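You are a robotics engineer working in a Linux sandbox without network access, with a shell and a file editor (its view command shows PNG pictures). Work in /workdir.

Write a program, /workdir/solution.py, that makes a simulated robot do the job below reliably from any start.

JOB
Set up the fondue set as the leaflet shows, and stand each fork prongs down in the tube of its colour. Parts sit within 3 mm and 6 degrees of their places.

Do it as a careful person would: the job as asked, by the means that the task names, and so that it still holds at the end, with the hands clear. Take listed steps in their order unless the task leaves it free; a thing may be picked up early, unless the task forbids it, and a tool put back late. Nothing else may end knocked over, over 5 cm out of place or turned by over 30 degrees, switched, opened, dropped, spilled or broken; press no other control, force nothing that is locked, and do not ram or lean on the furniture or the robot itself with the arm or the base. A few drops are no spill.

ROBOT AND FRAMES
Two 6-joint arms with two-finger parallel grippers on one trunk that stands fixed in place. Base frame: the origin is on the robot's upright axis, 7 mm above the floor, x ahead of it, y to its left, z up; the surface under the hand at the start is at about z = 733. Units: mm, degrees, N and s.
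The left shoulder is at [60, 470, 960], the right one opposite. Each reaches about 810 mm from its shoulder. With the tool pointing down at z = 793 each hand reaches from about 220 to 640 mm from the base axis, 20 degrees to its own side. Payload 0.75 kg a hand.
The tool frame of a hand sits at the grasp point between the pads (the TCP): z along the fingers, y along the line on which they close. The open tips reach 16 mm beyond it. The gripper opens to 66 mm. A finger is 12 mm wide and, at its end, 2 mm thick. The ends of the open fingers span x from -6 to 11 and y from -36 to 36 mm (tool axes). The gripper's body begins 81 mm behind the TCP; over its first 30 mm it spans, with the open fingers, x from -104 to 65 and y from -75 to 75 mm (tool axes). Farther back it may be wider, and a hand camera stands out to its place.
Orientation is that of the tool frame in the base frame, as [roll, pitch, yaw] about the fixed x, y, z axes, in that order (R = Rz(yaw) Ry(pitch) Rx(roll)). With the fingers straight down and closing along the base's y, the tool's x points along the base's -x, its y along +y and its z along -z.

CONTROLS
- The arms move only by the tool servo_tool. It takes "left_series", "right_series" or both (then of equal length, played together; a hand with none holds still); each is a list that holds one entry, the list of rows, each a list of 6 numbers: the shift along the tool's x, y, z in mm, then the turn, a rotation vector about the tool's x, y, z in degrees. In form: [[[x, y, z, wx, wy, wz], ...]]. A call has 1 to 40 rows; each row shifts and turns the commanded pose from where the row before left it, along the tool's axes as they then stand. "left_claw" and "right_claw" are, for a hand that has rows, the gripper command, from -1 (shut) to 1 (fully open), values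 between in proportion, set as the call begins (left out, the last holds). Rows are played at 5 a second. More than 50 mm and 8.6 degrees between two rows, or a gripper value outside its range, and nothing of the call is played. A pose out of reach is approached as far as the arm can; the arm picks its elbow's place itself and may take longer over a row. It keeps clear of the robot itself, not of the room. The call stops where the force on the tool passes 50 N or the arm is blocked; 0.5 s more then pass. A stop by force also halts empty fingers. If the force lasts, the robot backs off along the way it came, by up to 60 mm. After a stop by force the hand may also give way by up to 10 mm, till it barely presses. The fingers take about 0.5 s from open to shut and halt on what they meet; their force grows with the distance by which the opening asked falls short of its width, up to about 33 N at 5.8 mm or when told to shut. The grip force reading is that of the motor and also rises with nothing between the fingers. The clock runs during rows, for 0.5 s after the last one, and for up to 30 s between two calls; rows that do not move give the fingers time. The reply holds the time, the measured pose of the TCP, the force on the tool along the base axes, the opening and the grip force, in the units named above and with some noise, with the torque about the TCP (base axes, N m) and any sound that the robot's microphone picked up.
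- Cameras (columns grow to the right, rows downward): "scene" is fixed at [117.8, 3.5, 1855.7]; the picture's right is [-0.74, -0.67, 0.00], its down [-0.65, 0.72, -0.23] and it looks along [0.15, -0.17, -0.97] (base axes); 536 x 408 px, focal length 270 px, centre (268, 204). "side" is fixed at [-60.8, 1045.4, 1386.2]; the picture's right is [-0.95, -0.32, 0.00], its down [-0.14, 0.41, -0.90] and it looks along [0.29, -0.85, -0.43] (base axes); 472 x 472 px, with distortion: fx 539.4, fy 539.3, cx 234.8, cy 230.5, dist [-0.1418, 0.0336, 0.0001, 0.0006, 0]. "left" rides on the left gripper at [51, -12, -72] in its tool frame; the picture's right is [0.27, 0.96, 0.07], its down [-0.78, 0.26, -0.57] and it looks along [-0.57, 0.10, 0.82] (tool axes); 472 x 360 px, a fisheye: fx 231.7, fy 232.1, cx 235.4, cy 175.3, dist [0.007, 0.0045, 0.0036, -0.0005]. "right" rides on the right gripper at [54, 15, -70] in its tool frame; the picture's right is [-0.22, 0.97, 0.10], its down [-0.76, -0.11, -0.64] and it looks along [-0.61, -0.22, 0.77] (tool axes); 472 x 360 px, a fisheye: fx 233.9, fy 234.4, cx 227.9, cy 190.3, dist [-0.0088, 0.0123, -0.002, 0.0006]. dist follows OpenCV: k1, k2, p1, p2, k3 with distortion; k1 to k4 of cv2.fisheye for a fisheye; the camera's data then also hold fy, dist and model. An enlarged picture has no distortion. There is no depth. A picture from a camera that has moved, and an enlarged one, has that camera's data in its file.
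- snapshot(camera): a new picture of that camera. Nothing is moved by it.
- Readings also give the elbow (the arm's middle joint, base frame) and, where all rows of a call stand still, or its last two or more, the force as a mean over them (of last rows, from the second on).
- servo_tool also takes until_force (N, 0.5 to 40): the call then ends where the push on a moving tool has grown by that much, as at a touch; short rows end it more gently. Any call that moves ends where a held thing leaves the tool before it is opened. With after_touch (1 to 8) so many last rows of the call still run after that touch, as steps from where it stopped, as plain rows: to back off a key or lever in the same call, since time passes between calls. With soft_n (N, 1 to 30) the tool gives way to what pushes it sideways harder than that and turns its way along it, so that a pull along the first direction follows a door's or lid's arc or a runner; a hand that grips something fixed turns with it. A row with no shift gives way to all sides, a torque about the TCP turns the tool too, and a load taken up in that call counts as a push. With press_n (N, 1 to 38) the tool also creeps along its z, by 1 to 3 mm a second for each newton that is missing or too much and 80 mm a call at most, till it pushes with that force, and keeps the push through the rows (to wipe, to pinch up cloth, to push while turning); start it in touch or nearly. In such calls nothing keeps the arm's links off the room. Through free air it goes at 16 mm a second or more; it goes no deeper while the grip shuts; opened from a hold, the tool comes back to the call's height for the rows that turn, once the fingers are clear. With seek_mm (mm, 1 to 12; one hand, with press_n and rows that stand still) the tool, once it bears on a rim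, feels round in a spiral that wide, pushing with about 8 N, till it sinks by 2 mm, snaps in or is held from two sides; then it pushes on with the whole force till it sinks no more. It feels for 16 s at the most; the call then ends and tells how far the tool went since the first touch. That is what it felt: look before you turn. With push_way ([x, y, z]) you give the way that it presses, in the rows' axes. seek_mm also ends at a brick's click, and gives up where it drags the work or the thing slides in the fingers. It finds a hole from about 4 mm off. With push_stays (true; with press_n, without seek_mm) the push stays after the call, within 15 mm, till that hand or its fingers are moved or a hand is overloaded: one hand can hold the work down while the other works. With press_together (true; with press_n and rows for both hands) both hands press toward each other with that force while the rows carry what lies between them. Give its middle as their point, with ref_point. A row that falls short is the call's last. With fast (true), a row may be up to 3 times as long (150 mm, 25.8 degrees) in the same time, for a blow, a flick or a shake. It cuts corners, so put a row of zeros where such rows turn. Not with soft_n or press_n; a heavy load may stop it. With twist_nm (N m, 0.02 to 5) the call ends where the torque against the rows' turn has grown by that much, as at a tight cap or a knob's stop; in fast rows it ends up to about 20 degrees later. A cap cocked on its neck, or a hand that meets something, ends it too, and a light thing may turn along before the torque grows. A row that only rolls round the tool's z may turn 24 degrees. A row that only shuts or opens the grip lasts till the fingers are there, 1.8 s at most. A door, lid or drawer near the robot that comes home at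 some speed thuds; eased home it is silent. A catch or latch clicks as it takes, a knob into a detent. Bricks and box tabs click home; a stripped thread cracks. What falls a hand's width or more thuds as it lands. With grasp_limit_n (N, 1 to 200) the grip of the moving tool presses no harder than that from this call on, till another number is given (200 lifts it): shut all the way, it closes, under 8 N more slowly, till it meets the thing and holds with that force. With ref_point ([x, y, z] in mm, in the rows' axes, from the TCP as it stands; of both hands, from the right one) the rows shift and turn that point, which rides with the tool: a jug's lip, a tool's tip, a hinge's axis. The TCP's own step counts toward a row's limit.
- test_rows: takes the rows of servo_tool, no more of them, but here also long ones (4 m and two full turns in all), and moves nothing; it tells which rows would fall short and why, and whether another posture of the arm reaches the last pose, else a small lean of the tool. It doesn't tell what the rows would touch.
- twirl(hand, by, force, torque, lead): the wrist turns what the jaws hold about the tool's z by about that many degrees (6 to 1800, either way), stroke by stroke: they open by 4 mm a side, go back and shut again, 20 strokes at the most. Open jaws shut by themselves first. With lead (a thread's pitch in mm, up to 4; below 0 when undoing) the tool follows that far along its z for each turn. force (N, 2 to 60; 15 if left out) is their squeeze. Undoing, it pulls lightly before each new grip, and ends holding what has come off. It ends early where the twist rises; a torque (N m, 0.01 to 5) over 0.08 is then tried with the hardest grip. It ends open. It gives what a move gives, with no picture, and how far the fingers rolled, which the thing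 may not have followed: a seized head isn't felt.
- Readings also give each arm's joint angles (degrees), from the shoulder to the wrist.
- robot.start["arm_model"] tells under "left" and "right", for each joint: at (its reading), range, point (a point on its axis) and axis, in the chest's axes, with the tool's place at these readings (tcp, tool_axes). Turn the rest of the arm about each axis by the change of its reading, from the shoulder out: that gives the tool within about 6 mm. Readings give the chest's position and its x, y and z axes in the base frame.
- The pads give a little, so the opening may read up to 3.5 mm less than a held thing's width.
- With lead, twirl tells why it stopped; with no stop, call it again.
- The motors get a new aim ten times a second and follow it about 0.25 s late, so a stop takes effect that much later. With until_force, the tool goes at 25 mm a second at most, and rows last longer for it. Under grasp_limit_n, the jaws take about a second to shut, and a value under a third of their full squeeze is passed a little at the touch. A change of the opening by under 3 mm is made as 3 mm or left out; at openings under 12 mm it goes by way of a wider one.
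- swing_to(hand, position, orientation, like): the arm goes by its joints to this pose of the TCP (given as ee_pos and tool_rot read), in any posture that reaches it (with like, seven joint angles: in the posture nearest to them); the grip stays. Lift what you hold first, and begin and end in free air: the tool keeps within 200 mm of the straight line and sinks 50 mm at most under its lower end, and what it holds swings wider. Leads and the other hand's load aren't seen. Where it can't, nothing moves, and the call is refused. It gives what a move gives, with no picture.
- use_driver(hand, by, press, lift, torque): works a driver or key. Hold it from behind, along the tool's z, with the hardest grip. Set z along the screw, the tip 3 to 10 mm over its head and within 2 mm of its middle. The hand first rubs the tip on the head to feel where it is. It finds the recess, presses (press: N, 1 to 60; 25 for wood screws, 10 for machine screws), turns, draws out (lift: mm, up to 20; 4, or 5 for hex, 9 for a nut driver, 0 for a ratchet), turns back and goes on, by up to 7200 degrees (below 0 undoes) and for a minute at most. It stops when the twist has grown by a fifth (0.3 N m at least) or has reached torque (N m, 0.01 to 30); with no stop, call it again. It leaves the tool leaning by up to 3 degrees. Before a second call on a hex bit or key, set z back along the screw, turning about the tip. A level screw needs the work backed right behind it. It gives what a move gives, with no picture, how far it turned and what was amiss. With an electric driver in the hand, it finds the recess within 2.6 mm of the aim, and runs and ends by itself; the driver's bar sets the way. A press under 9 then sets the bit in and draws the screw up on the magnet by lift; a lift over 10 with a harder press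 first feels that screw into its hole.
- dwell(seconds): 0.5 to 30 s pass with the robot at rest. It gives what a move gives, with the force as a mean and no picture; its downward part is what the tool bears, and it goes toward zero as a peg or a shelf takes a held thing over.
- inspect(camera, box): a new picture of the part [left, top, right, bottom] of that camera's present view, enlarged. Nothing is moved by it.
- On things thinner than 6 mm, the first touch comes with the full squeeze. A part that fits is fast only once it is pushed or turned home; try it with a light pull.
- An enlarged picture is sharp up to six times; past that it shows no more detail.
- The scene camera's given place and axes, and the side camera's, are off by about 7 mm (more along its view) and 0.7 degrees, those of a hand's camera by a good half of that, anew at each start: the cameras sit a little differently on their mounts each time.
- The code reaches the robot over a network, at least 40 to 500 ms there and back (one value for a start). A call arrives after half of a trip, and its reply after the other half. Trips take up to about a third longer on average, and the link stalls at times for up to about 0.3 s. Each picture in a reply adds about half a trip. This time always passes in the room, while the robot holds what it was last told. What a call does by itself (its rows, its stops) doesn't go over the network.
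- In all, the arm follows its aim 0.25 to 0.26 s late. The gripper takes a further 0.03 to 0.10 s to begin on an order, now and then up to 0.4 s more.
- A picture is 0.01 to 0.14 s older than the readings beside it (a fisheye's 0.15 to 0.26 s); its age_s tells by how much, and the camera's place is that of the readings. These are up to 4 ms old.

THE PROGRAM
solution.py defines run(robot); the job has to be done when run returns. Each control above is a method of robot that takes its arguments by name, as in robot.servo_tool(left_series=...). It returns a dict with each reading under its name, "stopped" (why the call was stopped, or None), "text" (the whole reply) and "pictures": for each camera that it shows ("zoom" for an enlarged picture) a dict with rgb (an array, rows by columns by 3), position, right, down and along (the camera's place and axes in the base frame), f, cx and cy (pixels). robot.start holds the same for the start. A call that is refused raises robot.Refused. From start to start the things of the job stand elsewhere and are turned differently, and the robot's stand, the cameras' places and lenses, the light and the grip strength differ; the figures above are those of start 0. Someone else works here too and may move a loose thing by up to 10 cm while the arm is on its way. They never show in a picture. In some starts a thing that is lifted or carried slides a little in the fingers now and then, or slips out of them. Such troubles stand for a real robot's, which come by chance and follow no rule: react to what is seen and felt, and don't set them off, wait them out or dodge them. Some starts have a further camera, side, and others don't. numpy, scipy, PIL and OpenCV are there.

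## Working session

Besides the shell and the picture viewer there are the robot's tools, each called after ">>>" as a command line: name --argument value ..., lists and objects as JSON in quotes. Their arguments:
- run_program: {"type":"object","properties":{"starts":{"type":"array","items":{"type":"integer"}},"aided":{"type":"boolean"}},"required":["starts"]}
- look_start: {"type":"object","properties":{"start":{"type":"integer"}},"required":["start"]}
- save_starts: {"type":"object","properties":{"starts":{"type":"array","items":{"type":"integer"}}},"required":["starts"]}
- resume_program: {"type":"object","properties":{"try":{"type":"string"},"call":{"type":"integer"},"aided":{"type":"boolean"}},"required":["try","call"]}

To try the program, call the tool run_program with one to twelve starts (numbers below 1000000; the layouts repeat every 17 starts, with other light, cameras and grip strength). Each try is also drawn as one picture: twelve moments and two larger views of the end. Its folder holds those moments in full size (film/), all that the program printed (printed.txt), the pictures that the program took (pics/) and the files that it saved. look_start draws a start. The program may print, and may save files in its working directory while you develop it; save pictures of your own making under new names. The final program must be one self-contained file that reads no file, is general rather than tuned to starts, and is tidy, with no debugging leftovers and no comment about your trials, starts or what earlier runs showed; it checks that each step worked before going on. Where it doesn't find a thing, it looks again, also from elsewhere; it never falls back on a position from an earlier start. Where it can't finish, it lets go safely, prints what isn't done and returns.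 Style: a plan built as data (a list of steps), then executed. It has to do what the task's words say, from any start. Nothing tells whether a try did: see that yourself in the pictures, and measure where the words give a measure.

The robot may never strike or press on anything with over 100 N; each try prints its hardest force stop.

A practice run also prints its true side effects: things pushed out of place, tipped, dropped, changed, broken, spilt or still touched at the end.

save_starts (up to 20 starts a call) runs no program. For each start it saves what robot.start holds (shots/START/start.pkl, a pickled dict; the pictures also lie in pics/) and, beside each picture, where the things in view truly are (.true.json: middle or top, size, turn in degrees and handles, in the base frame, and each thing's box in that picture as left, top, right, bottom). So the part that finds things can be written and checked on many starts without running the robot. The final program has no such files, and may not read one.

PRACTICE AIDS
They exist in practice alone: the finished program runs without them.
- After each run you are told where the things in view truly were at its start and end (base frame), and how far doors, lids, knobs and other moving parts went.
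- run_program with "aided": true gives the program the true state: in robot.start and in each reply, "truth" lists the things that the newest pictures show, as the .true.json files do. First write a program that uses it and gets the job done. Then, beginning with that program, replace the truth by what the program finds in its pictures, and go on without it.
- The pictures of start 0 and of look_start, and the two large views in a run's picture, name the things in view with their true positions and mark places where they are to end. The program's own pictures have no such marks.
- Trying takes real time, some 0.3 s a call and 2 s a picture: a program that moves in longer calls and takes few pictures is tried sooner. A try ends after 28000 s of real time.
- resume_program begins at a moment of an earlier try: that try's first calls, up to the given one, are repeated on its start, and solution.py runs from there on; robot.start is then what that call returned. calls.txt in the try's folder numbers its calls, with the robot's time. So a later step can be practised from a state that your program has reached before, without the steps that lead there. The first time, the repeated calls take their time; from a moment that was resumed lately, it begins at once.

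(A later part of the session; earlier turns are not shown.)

```bash
cd /workdir && wc -l src/*.py && cat src/a_geo.py src/b_shape.py src/c_parts.py
```

```text
   121 src/a_geo.py
   182 src/b_shape.py
   142 src/c_parts.py
   248 src/d_view.py
   101 src/e_belief.py
    96 src/f_top.py
   316 src/g_arm.py
   215 src/h_world.py
   236 src/i_plan.py
   354 src/j_work.py
    73 src/k_main.py
  2084 total
"""Sets up the fondue set as its leaflet shows and stands the forks in their tubes.

Every part is a small solid model. The edges of these models are fitted to the pictures, and one
filter keeps the poses of the parts together with the errors of the cameras and of the arms.
"""

import contextlib
import functools
import itertools
import math
from dataclasses import dataclass, field

import cv2
import numpy as np
from scipy.spatial.transform import Rotation

# ---------------------------------------------------------------------------
# Poses: 4 x 4 matrices, millimetres and degrees
# ---------------------------------------------------------------------------

UP = np.array([0.0, 0.0, 1.0])


def pose(position=(0, 0, 0), rotation=None):
    result = np.eye(4)
    result[:3, 3] = position
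    if rotation is not None:
        result[:3, :3] = rotation
    return result


def turn(axis, degrees):
    """A rotation about the x (0), y (1) or z (2) axis, as a pose."""
    c, s = math.cos(math.radians(degrees)), math.sin(math.radians(degrees))
    i, j = (axis + 1) % 3, (axis + 2) % 3
    result = np.eye(4)
    result[i, i], result[i, j], result[j, i], result[j, j] = c, -s, s, c
    return result


def shift(x=0.0, y=0.0, z=0.0):
    return pose((x, y, z))


def flat(x, y, z, yaw):
    return shift(x, y, z) @ turn(2, yaw)


def inverse(t):
    return pose(-t[:3, :3].T @ t[:3, 3], t[:3, :3].T)


def apply(t, points):
    return np.asarray(points, float) @ t[:3, :3].T + t[:3, 3]


def from_rotvec(degrees):
    return cv2.Rodrigues(np.radians(np.asarray(degrees, float)))[0]


def to_rotvec(rotation):
    return np.degrees(Rotation.from_matrix(rotation[:3, :3]).as_rotvec())


def step(vector):
    """The pose given by a shift and a rotation vector."""
    return pose(vector[:3], from_rotvec(vector[3:]))


def unstep(t):
    return np.r_[t[:3, 3], to_rotvec(t)]


def adjoint(t):
    """Carries a small step along the axes of t into the frame in which t is given."""
    result = np.zeros((6, 6))
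    result[:3, :3] = result[3:, 3:] = t[:3, :3]
    result[:3, 3:] = np.radians(np.cross(t[:3, 3], t[:3, :3].T).T)
    return result


def loose(sigma, about=np.eye(4)):
    """The covariance of a pose that may be off by these amounts along and round the axes of about."""
    root = adjoint(about) * np.asarray(sigma, float)
    return root @ root.T


def yaw_of(t):
    return math.degrees(math.atan2(t[1, 0], t[0, 0]))


def tilt_of(t):
    return math.degrees(math.acos(np.clip(t[2, 2], -1, 1)))


def wrap(degrees, period=360.0):
    return (degrees + period / 2) % period - period / 2


def unit(vectors):
    vectors = np.asarray(vectors, float)
    return vectors / np.maximum(np.linalg.norm(vectors, axis=-1, keepdims=True), 1e-9)


def norm(vector):
    return float(np.linalg.norm(vector))


def blend(a, b, share):
    """The pose that lies this share of the straight way from a to b."""
    rotation = a[:3, :3] @ from_rotvec(share * to_rotvec(a[:3, :3].T @ b[:3, :3]))
    return pose(a[:3, 3] + share * (b[:3, 3] - a[:3, 3]), rotation)


def gap(a, b):
    """Distance and angle between two poses."""
    return norm(a[:3, 3] - b[:3, 3]), norm(to_rotvec(a[:3, :3].T @ b[:3, :3]))


def polar(radius, degrees, z=0.0):
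    return shift(radius * math.cos(math.radians(degrees)), radius * math.sin(math.radians(degrees)), z)


# ---------------------------------------------------------------------------
# Shapes: solids, and the edges by which a camera sees them
# ---------------------------------------------------------------------------

def spread(length, spacing, least=2):
    count = int(np.clip(length / spacing, least, 160))
    return (np.arange(count) + 0.5) / count


class Round:
    """A cylinder or cone along the z of its frame, with an optional bore."""

    def __init__(self, at, z0, z1, r0, r1=None, bore=0.0, edges="top bottom flank bore"):
        self.at, self.back = at, inverse(at)
        self.z0, self.z1, self.r0, self.r1 = z0, z1, r0, r0 if r1 is None else r1
        self.bore, self.edges = bore, edges.split()
        self.middle = apply(at, [0, 0, (z0 + z1) / 2])
        self.radius = math.hypot((z1 - z0) / 2, max(self.r0, self.r1))
        self.corners = apply(at, [[x, y, z] for z, r in ((z0, r0), (z1, self.r1)) for x in (-r, r) for y in (-r, r)])

    def outline(self, eye, spacing):
        eye = apply(self.back, eye)
        circles = {"top": (self.z1, self.r1), "bottom": (self.z0, self.r0), "bore": (self.z1, self.bore)}
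        found = []
        for name, (z, r) in circles.items():
            if name in self.edges and r > 0:
                a = 2 * np.pi * spread(2 * np.pi * r, spacing, 8)
                found.append((np.c_[r * np.cos(a), r * np.sin(a), np.full_like(a, z)],
                              np.c_[-np.sin(a), np.cos(a), 0 * a]))
        away = math.hypot(eye[0], eye[1])
        level = self.r0 + (self.r1 - self.r0) * (eye[2] - self.z0) / (self.z1 - self.z0)
        if "flank" in self.edges and abs(level) < 0.95 * away:
            for sign in (-1, 1):
                a = math.atan2(eye[1], eye[0]) + sign * math.acos(level / away)
                low = np.array([self.r0 * math.cos(a), self.r0 * math.sin(a), self.z0])
                high = np.array([self.r1 * math.cos(a), self.r1 * math.sin(a), self.z1])
                share = spread(self.z1 - self.z0, spacing)[:, None]
                found.append((low + share * (high - low), np.tile(unit(high - low), (len(share), 1))))
        return [(apply(self.at, p), t @ self.at[:3, :3].T) for p, t in found]

    def hides(self, points, eye, margin):
        start = apply(self.back, points)
        ray = apply(self.back, eye) - start
        rise = np.where(np.abs(ray[:, 2]) < 1e-6, 1e-6, ray[:, 2])
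        low, high = (self.z0 - margin - start[:, 2]) / rise, (self.z1 + margin - start[:, 2]) / rise
        enter, leave = np.maximum(np.minimum(low, high), 0), np.minimum(np.maximum(low, high), 1)
        nearest = -(start[:, :2] * ray[:, :2]).sum(1) / np.maximum((ray[:, :2] ** 2).sum(1), 1e-9)
        probes = start + np.stack([enter, leave, np.clip(nearest, enter, leave)])[..., None] * ray
        r = np.hypot(probes[..., 0], probes[..., 1])
        wall = self.r0 + (self.r1 - self.r0) * (probes[..., 2] - self.z0) / (self.z1 - self.z0)
        hit = (enter < leave) & (r < wall + margin).any(0)
        return hit & (r[:2].max(0) > self.bore - margin) if self.bore else hit

    def distance(self, points):
        p = apply(self.back, points)
        r = np.hypot(p[..., 0], p[..., 1])
        share = np.clip((p[..., 2] - self.z0) / (self.z1 - self.z0), 0, 1)
        across = r - (self.r0 + (self.r1 - self.r0) * share)
        if self.bore:
            across = np.maximum(across, self.bore - r)
        along = np.maximum(self.z0 - p[..., 2], p[..., 2] - self.z1)
        return np.hypot(np.maximum(across, 0), np.maximum(along, 0)) + np.minimum(np.maximum(across, along), 0)


class Block:
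    """A box between two corners; with a fillet, only its silhouette counts as an edge."""

    def __init__(self, low, high, at=np.eye(4), fillet=0.0, edges=True):
        self.at = at @ pose(np.add(low, high) / 2)
        self.back, self.half = inverse(self.at), np.subtract(high, low) / 2
        self.fillet, self.edges = fillet, edges
        self.middle, self.radius = self.at[:3, 3], norm(self.half)
        self.corners = apply(at, list(itertools.product(*zip(low, high))))

    def outline(self, eye, spacing):
        eye, core, found = apply(self.back, eye), self.half - self.fillet, []
        for k, si, sj in itertools.product(range(3) if self.edges else (), (-1, 1), (-1, 1)):
            i, j = (k + 1) % 3, (k + 2) % 3
            faces = int(si * eye[i] > self.half[i]) + int(sj * eye[j] > self.half[j])
            if faces == 0 or (faces == 2 and self.fillet):
                continue
            corner, tangent = np.zeros(3), np.eye(3)[k]
            corner[i], corner[j] = si * core[i], sj * core[j]
            outward = unit(np.cross(tangent, eye - corner))
            corner += self.fillet * outward * np.sign(si * outward[i] + sj * outward[j])
            along = (2 * spread(2 * core[k], spacing) - 1)[:, None] * core[k]
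            found.append((apply(self.at, corner + along * tangent), np.tile(self.at[:3, k], (len(along), 1))))
        return found

    def hides(self, points, eye, margin):
        start = apply(self.back, points)
        ray = apply(self.back, eye) - start
        ray = np.where(np.abs(ray) < 1e-6, 1e-6, ray)
        half = self.half + (margin if margin > 0 else margin - 0.35 * self.fillet)
        low, high = (-half - start) / ray, (half - start) / ray
        enter, leave = np.minimum(low, high).max(1), np.maximum(low, high).min(1)
        return (np.maximum(enter, 0) < np.minimum(leave, 1)) & bool(half.min() > 0)

    def distance(self, points):
        d = np.abs(apply(self.back, points)) - self.half
        return np.linalg.norm(np.maximum(d, 0), axis=-1) + np.minimum(d.max(-1), 0)


class Wedge:
    """The solid between two rectangles, each given as (z, x from, x to, y from, y to)."""

    def __init__(self, first, second, edges=(), at=np.eye(4)):
        self.corners = apply(at, [[x, y, z] for z, x0, x1, y0, y1 in (first, second)
                                  for x, y in ((x0, y0), (x1, y0), (x1, y1), (x0, y1))])
        self.edges = edges
        self.middle = self.corners.mean(0)
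        self.radius = np.linalg.norm(self.corners - self.middle, axis=1).max()
        a, b, c = self.corners[[[0, 1, 2, 3, 0, 4], [1, 2, 3, 0, 1, 5], [4, 5, 6, 7, 2, 6]]]
        normals = unit(np.cross(b - a, c - a))
        self.normals = normals * np.sign(((a - self.middle) * normals).sum(1, keepdims=True))
        self.levels = (self.normals * a).sum(1)

    def outline(self, eye, spacing):
        found = []
        for a, b in (self.corners[list(edge)] for edge in self.edges):
            share = spread(norm(b - a), spacing)[:, None]
            found.append((a + share * (b - a), np.tile(unit(b - a), (len(share), 1))))
        return found

    def hides(self, points, eye, margin):
        room = self.levels + margin - points @ self.normals.T
        speed = (eye - points) @ self.normals.T
        reach = room / np.where(np.abs(speed) < 1e-6, 1e-6, speed)
        enter, leave = np.where(speed <= -1e-6, reach, 0).max(1), np.where(speed > -1e-6, reach, 1).min(1)
        return np.maximum(enter, 0) < np.minimum(leave, 1)

    def distance(self, points):
        return (points @ self.normals.T - self.levels).max(-1)

    def surface(self, spacing):
        found = []
        for face in ((0, 1, 5, 4), (1, 2, 6, 5), (2, 3, 7, 6), (3, 0, 4, 7), (0, 1, 2, 3), (4, 5, 6, 7)):
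            a, b, c, d = self.corners[list(face)]
            for share in np.linspace(0, 1, round(norm(d - a) / spacing) + 2):
                first, last = a + share * (d - a), b + share * (c - b)
                found.append(np.linspace(first, last, round(norm(last - first) / spacing) + 2))
        return thin_out(np.vstack(found), 0.5 * spacing)


def thin_out(points, cell):
    return points[np.unique(np.round(points / cell), axis=0, return_index=True)[1]]


class Shape:
    def __init__(self, *solids):
        self.solids = solids
        self.middle = np.average([s.middle for s in solids], 0, [s.radius ** 2 for s in solids])
        self.corners = np.vstack([s.corners for s in solids])
        self.radius = max(norm(s.middle - self.middle) + s.radius for s in solids)

    def outline(self, eye, spacing):
        """Points on the edges, their tangents, and the number of the edge of each point."""
        found = [edge for solid in self.solids for edge in solid.outline(eye, spacing)]
        numbers = np.concatenate([np.full(len(p), k) for k, (p, _) in enumerate(found)])
        return np.vstack([p for p, _ in found]), np.vstack([t for _, t in found]), numbers

    def hides(self, points, eye, margin=-0.25):
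        """Which points the shape, grown by the margin, hides from the eye."""
        hidden = np.zeros(len(points), bool)
        rays = unit(points - eye)
        for solid in self.solids:
            to_solid = solid.middle - eye
            near = to_solid @ to_solid - (rays @ to_solid) ** 2 < (solid.radius + 2 * abs(margin)) ** 2
            near &= ~hidden
            if near.any():
                hidden[near] = solid.hides(points[near], eye, margin)
        return hidden

    def distance(self, points):
        return np.min([solid.distance(points) for solid in self.solids], 0)

    def surface(self, spacing):
        """Points on all edges and flanks."""
        eyes = self.middle + 5000 * np.array([[1, 0.1, 0.3], [-0.1, 1, -0.3], [-1, -0.1, -0.3], [0.1, -1, 0.3]])
        return thin_out(np.vstack([self.outline(eye, spacing)[0] for eye in eyes]), 0.5 * spacing)


# ---------------------------------------------------------------------------
# The parts of the set: their shapes, and the ways to grip them
# ---------------------------------------------------------------------------

HERE = np.eye(4)
FINGER_TIP, FINGER_MIDDLE, FINGER_HALF = 16.0, 3.0, 5.7
TIPS = np.array([FINGER_MIDDLE, 0, FINGER_TIP])
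WIDEST = 66.0


@dataclass
class Grasp:
    """The tool's pose in the part's frame, the width gripped, and the opening that passes over it."""
    at: np.ndarray
    width: float
    opening: float
    cost: float


def pinches(point, closing, down, width, opening, depth, leans, cost=0.0):
    """Grasps of a point that lean from the direction down, with the finger tips so deep beyond it."""
    found = []
    for y, lean in itertools.product((unit(closing), -unit(closing)), leans):
        slant = math.radians(min(abs(lean), 35))
        inset = (depth - FINGER_HALF * math.sin(slant)) / math.cos(slant)
        frame = pose(point, np.c_[np.cross(y, down), y, down])
        at = frame @ turn(1, lean) @ shift(-FINGER_MIDDLE, 0, inset - FINGER_TIP)
        found.append(Grasp(at, width, opening, cost + (lean / 40) ** 2))
    return found


def all_round(grasps, angles):
    return [Grasp(turn(2, a) @ g.at, g.width, g.opening, g.cost) for a in angles for g in grasps]


@dataclass
class Kind:
    name: str
    shape: Shape
    rests: tuple = (HERE,)      # the poses in which it lies on a table
    period: float = 360.0       # the turn about its z that leaves it as it was
    mass: float = 0.0
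    level: bool = True          # whether it is carried without being tipped
    anchor: tuple = (0, 0, 0)   # the point by which it is searched for
    slender: bool = False       # whether it is guided by a look at its foot, and may end turned any way
    variants: tuple = ()        # other shapes that it may show in the same pose
    grasps: list = field(default_factory=list)

    def __post_init__(self):
        self.points = self.shape.surface(5.0)
        self.grips = np.array([grasp.at for grasp in self.grasps])
        pitch = self.period if self.period and not self.slender else 15
        self.turns = np.array([turn(2, angle) for angle in np.arange(0, 360, pitch)])


def burner_handle(z):
    return (Block((-2.8, -50.3, z - 1.5), (2.8, -34, z + 1.5), fillet=0.01),
            Block((-5.7, -88, z - 5.1), (5.7, -50.3, z + 5.1), fillet=2))


def fork_shape(angle):
    """A fork whose prongs are turned by this angle against the faces of its handle."""
    long, at = ((0, 4), (1, 5), (2, 6), (3, 7)), turn(2, angle)
    return Shape(Block((-6, -6, 180), (6, 6, 205), fillet=2), Block((-6, -6, 125), (6, 6, 180), fillet=2),
                 Round(HERE, 38.5, 125, 2, edges="flank bottom"),
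                 Wedge((26, -4.1, 4.1, -0.9, 0.9), (38.5, -2.2, 2.2, -0.9, 0.9), long, at),
                 Wedge((23.5, -1.4, 1.4, -0.9, 0.9), (26, -1.4, 1.4, -0.9, 0.9), ((0, 1), (2, 3)), at),
                 *[Wedge((0, 3.3, 3.7, -0.9, 0.9), (26, 1.25, 4.1, -0.9, 0.9), (*long, (1, 2)), at @ turn(2, half))
                   for half in (0, 180)])


X_AXIS, Y_AXIS = np.eye(3)[:2]
LEANS = (-40, -30, -20, -10, 0, 10, 20, 30, 40)
SEAT = shift(-45, 0, 15)
SOCKETS = [SEAT @ polar(66, angle) for angle in (90, 210, 330)]
TUBES = [shift(112, y, 15) for y in (-66, -22, 22, 66)]
BLOCK_HOLES = [shift(x, 0, 5) for x in (-42, 0, 42)]
FLOOR = shift(z=2)      # of the seat, the sockets and the tubes
POT_HANDLE = shift(-70, 0, 49.6) @ turn(1, -84.4)
POT_WALL = turn(1, 3.6)[:3, :3]

SLAB = Kind("slab", Shape(
    Block((-140, -90, 0), (140, 90, 15)),
    Round(SEAT, 0, 6.3, 39, bore=35, edges="bore"), Round(SEAT, 6.3, 8, 39, bore=36.5, edges="top bore"),
    *[Round(at, 0, 23.9, 10, bore=6.3, edges="bore flank") for at in SOCKETS],
    *[Round(at, 23.9, 25, 10, bore=7.5, edges="top bore") for at in SOCKETS],
    *[Round(at, 0, 58, 7.8, bore=4.8, edges="flank") for at in TUBES],
    *[Round(at, 58, 70, 9.2, bore=4.8, edges="bottom flank bore") for at in TUBES],
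    *[Round(at, 70, 72, 9.2, bore=7, edges="top bore") for at in TUBES]))

CUP = Kind("burner cup", Shape(
    Round(HERE, 1, 22, 34, bore=31.1), Round(HERE, 0, 4, 33, edges=""), *burner_handle(14.4)),
    mass=0.03, grasps=pinches((0, -64, 14.4), X_AXIS, -UP, 11.4, 26, 9, LEANS)
    + all_round(pinches((32, 0, 17), X_AXIS, -UP, 4, 18, 6, LEANS, 1.0), range(-30, 211, 30)))

TIN = Kind("fuel tin", Shape(Round(HERE, 0, 28, 29.25), Round(HERE, 27, 28, 27.05, edges="top")),
           period=0, mass=0.03, grasps=pinches((0, 0, 25), Y_AXIS, -UP, 59, WIDEST, 4.5, LEANS))

COVER = Kind("burner cover", Shape(
    Round(HERE, 0, 15, 34, bore=13), *[Round(polar(22, a), 14, 15, 3.35, edges="top") for a in range(0, 360, 45)],
    *burner_handle(9.5)),
    mass=0.02, grasps=pinches((0, -64, 9.5), X_AXIS, -UP, 11.4, 26, 7.5, LEANS)
    + all_round(pinches((22.8, 0, 13), X_AXIS, -UP, 22, 33, 2.5, LEANS, 2.0), range(-45, 226, 45)))

LEG = Kind("stove leg", Shape(
    Round(HERE, 0, 80, 6), Round(HERE, 80, 87, 3.4, edges="flank"), Round(HERE, 87, 89, 3.4, 1.3, edges="top flank")),
    rests=(HERE, shift(z=6) @ turn(1, 90) @ shift(z=-44)), period=0, mass=0.02, level=False,
    grasps=pinches((0, 0, 68), Y_AXIS, -UP, 12, 26, 7, (-65, -50, -40, -30, -20, 20, 30, 40, 50, 65))
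    + pinches((0, 0, 66), Y_AXIS, -X_AXIS, 12, 26, 4.5, (-45, -35, 35, 45), 2.0))

RING = Kind("iron ring", Shape(
    Round(HERE, 0, 5, 78, bore=50), *[Round(polar(66, a), 4, 5, 4, edges="top") for a in (90, 210, 330)]),
    period=120, mass=0.11,
    grasps=all_round(pinches((64, 0, 2.5), X_AXIS, -UP, 28, 44, 10, LEANS)
                     + pinches((64, 0, 2.5), X_AXIS, -UP, 28, 44, 1.7, LEANS, 1.5), (-10, 10, 30, 50, 70)))

POT = Kind("caquelon", Shape(
    Round(HERE, 0, 7.3, 57, 60.7, edges="bottom flank"),
    Round(HERE, 7.3, 29, 60.7, 71.8, bore=61.5, edges="flank top"),
    Round(HERE, 29, 63.6, 71.8, 74, bore=70.9, edges="top bore flank"),
    Round(POT_HANDLE, 3, 22.3, 5.9, edges="flank"), Round(POT_HANDLE, 22.3, 82.8, 8.9)),
    mass=0.12, grasps=all_round(pinches((71.9, 0, 54), POT_WALL @ X_AXIS, POT_WALL @ -UP, 3, 24, 10, LEANS),
                                range(-135, 136, 15)))

FORK = Kind("fork", fork_shape(0), rests=(shift(z=6) @ turn(1, -90) @ shift(z=-102.5),), period=90, mass=0.01,
            level=False, anchor=(0, 0, 192.5), slender=True, variants=(fork_shape(90),),
            grasps=pinches((0, 0, 158), Y_AXIS, -X_AXIS, 12, 24, 4.3, range(-40, 41, 8))
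            + pinches((0, 0, 150), Y_AXIS, -X_AXIS, 12, 22, 2, range(-30, 31, 10), 2.0))

BLOCK = Kind("leg block", Shape(Block((-62, -26, 0), (62, 26, 25))), period=180)

REST = Kind("wooden rest", Shape(
    Block((-40, -75, 0), (-30, 75, 12)), Block((30, -75, 0), (40, 75, 12)), Block((-30, -7, 0), (30, 7, 5))),
    period=180)

LEAFLET = Kind("leaflet", Shape(Block((-210, 0, -2), (210, 297, 0), turn(0, 62), fillet=0.01),
                                Block((59, 13, 0), (166, 82, 0.1), turn(0, 62), fillet=0.01)))

# The forks' caps and the tubes' collars against grey, as logarithms: red over green, and yellow over blue.
COLOURS = {"red": (0.74, 0.5), "yellow": (0.04, 0.76), "green": (-0.45, 0.12), "blue": (-0.29, -0.52)}
```

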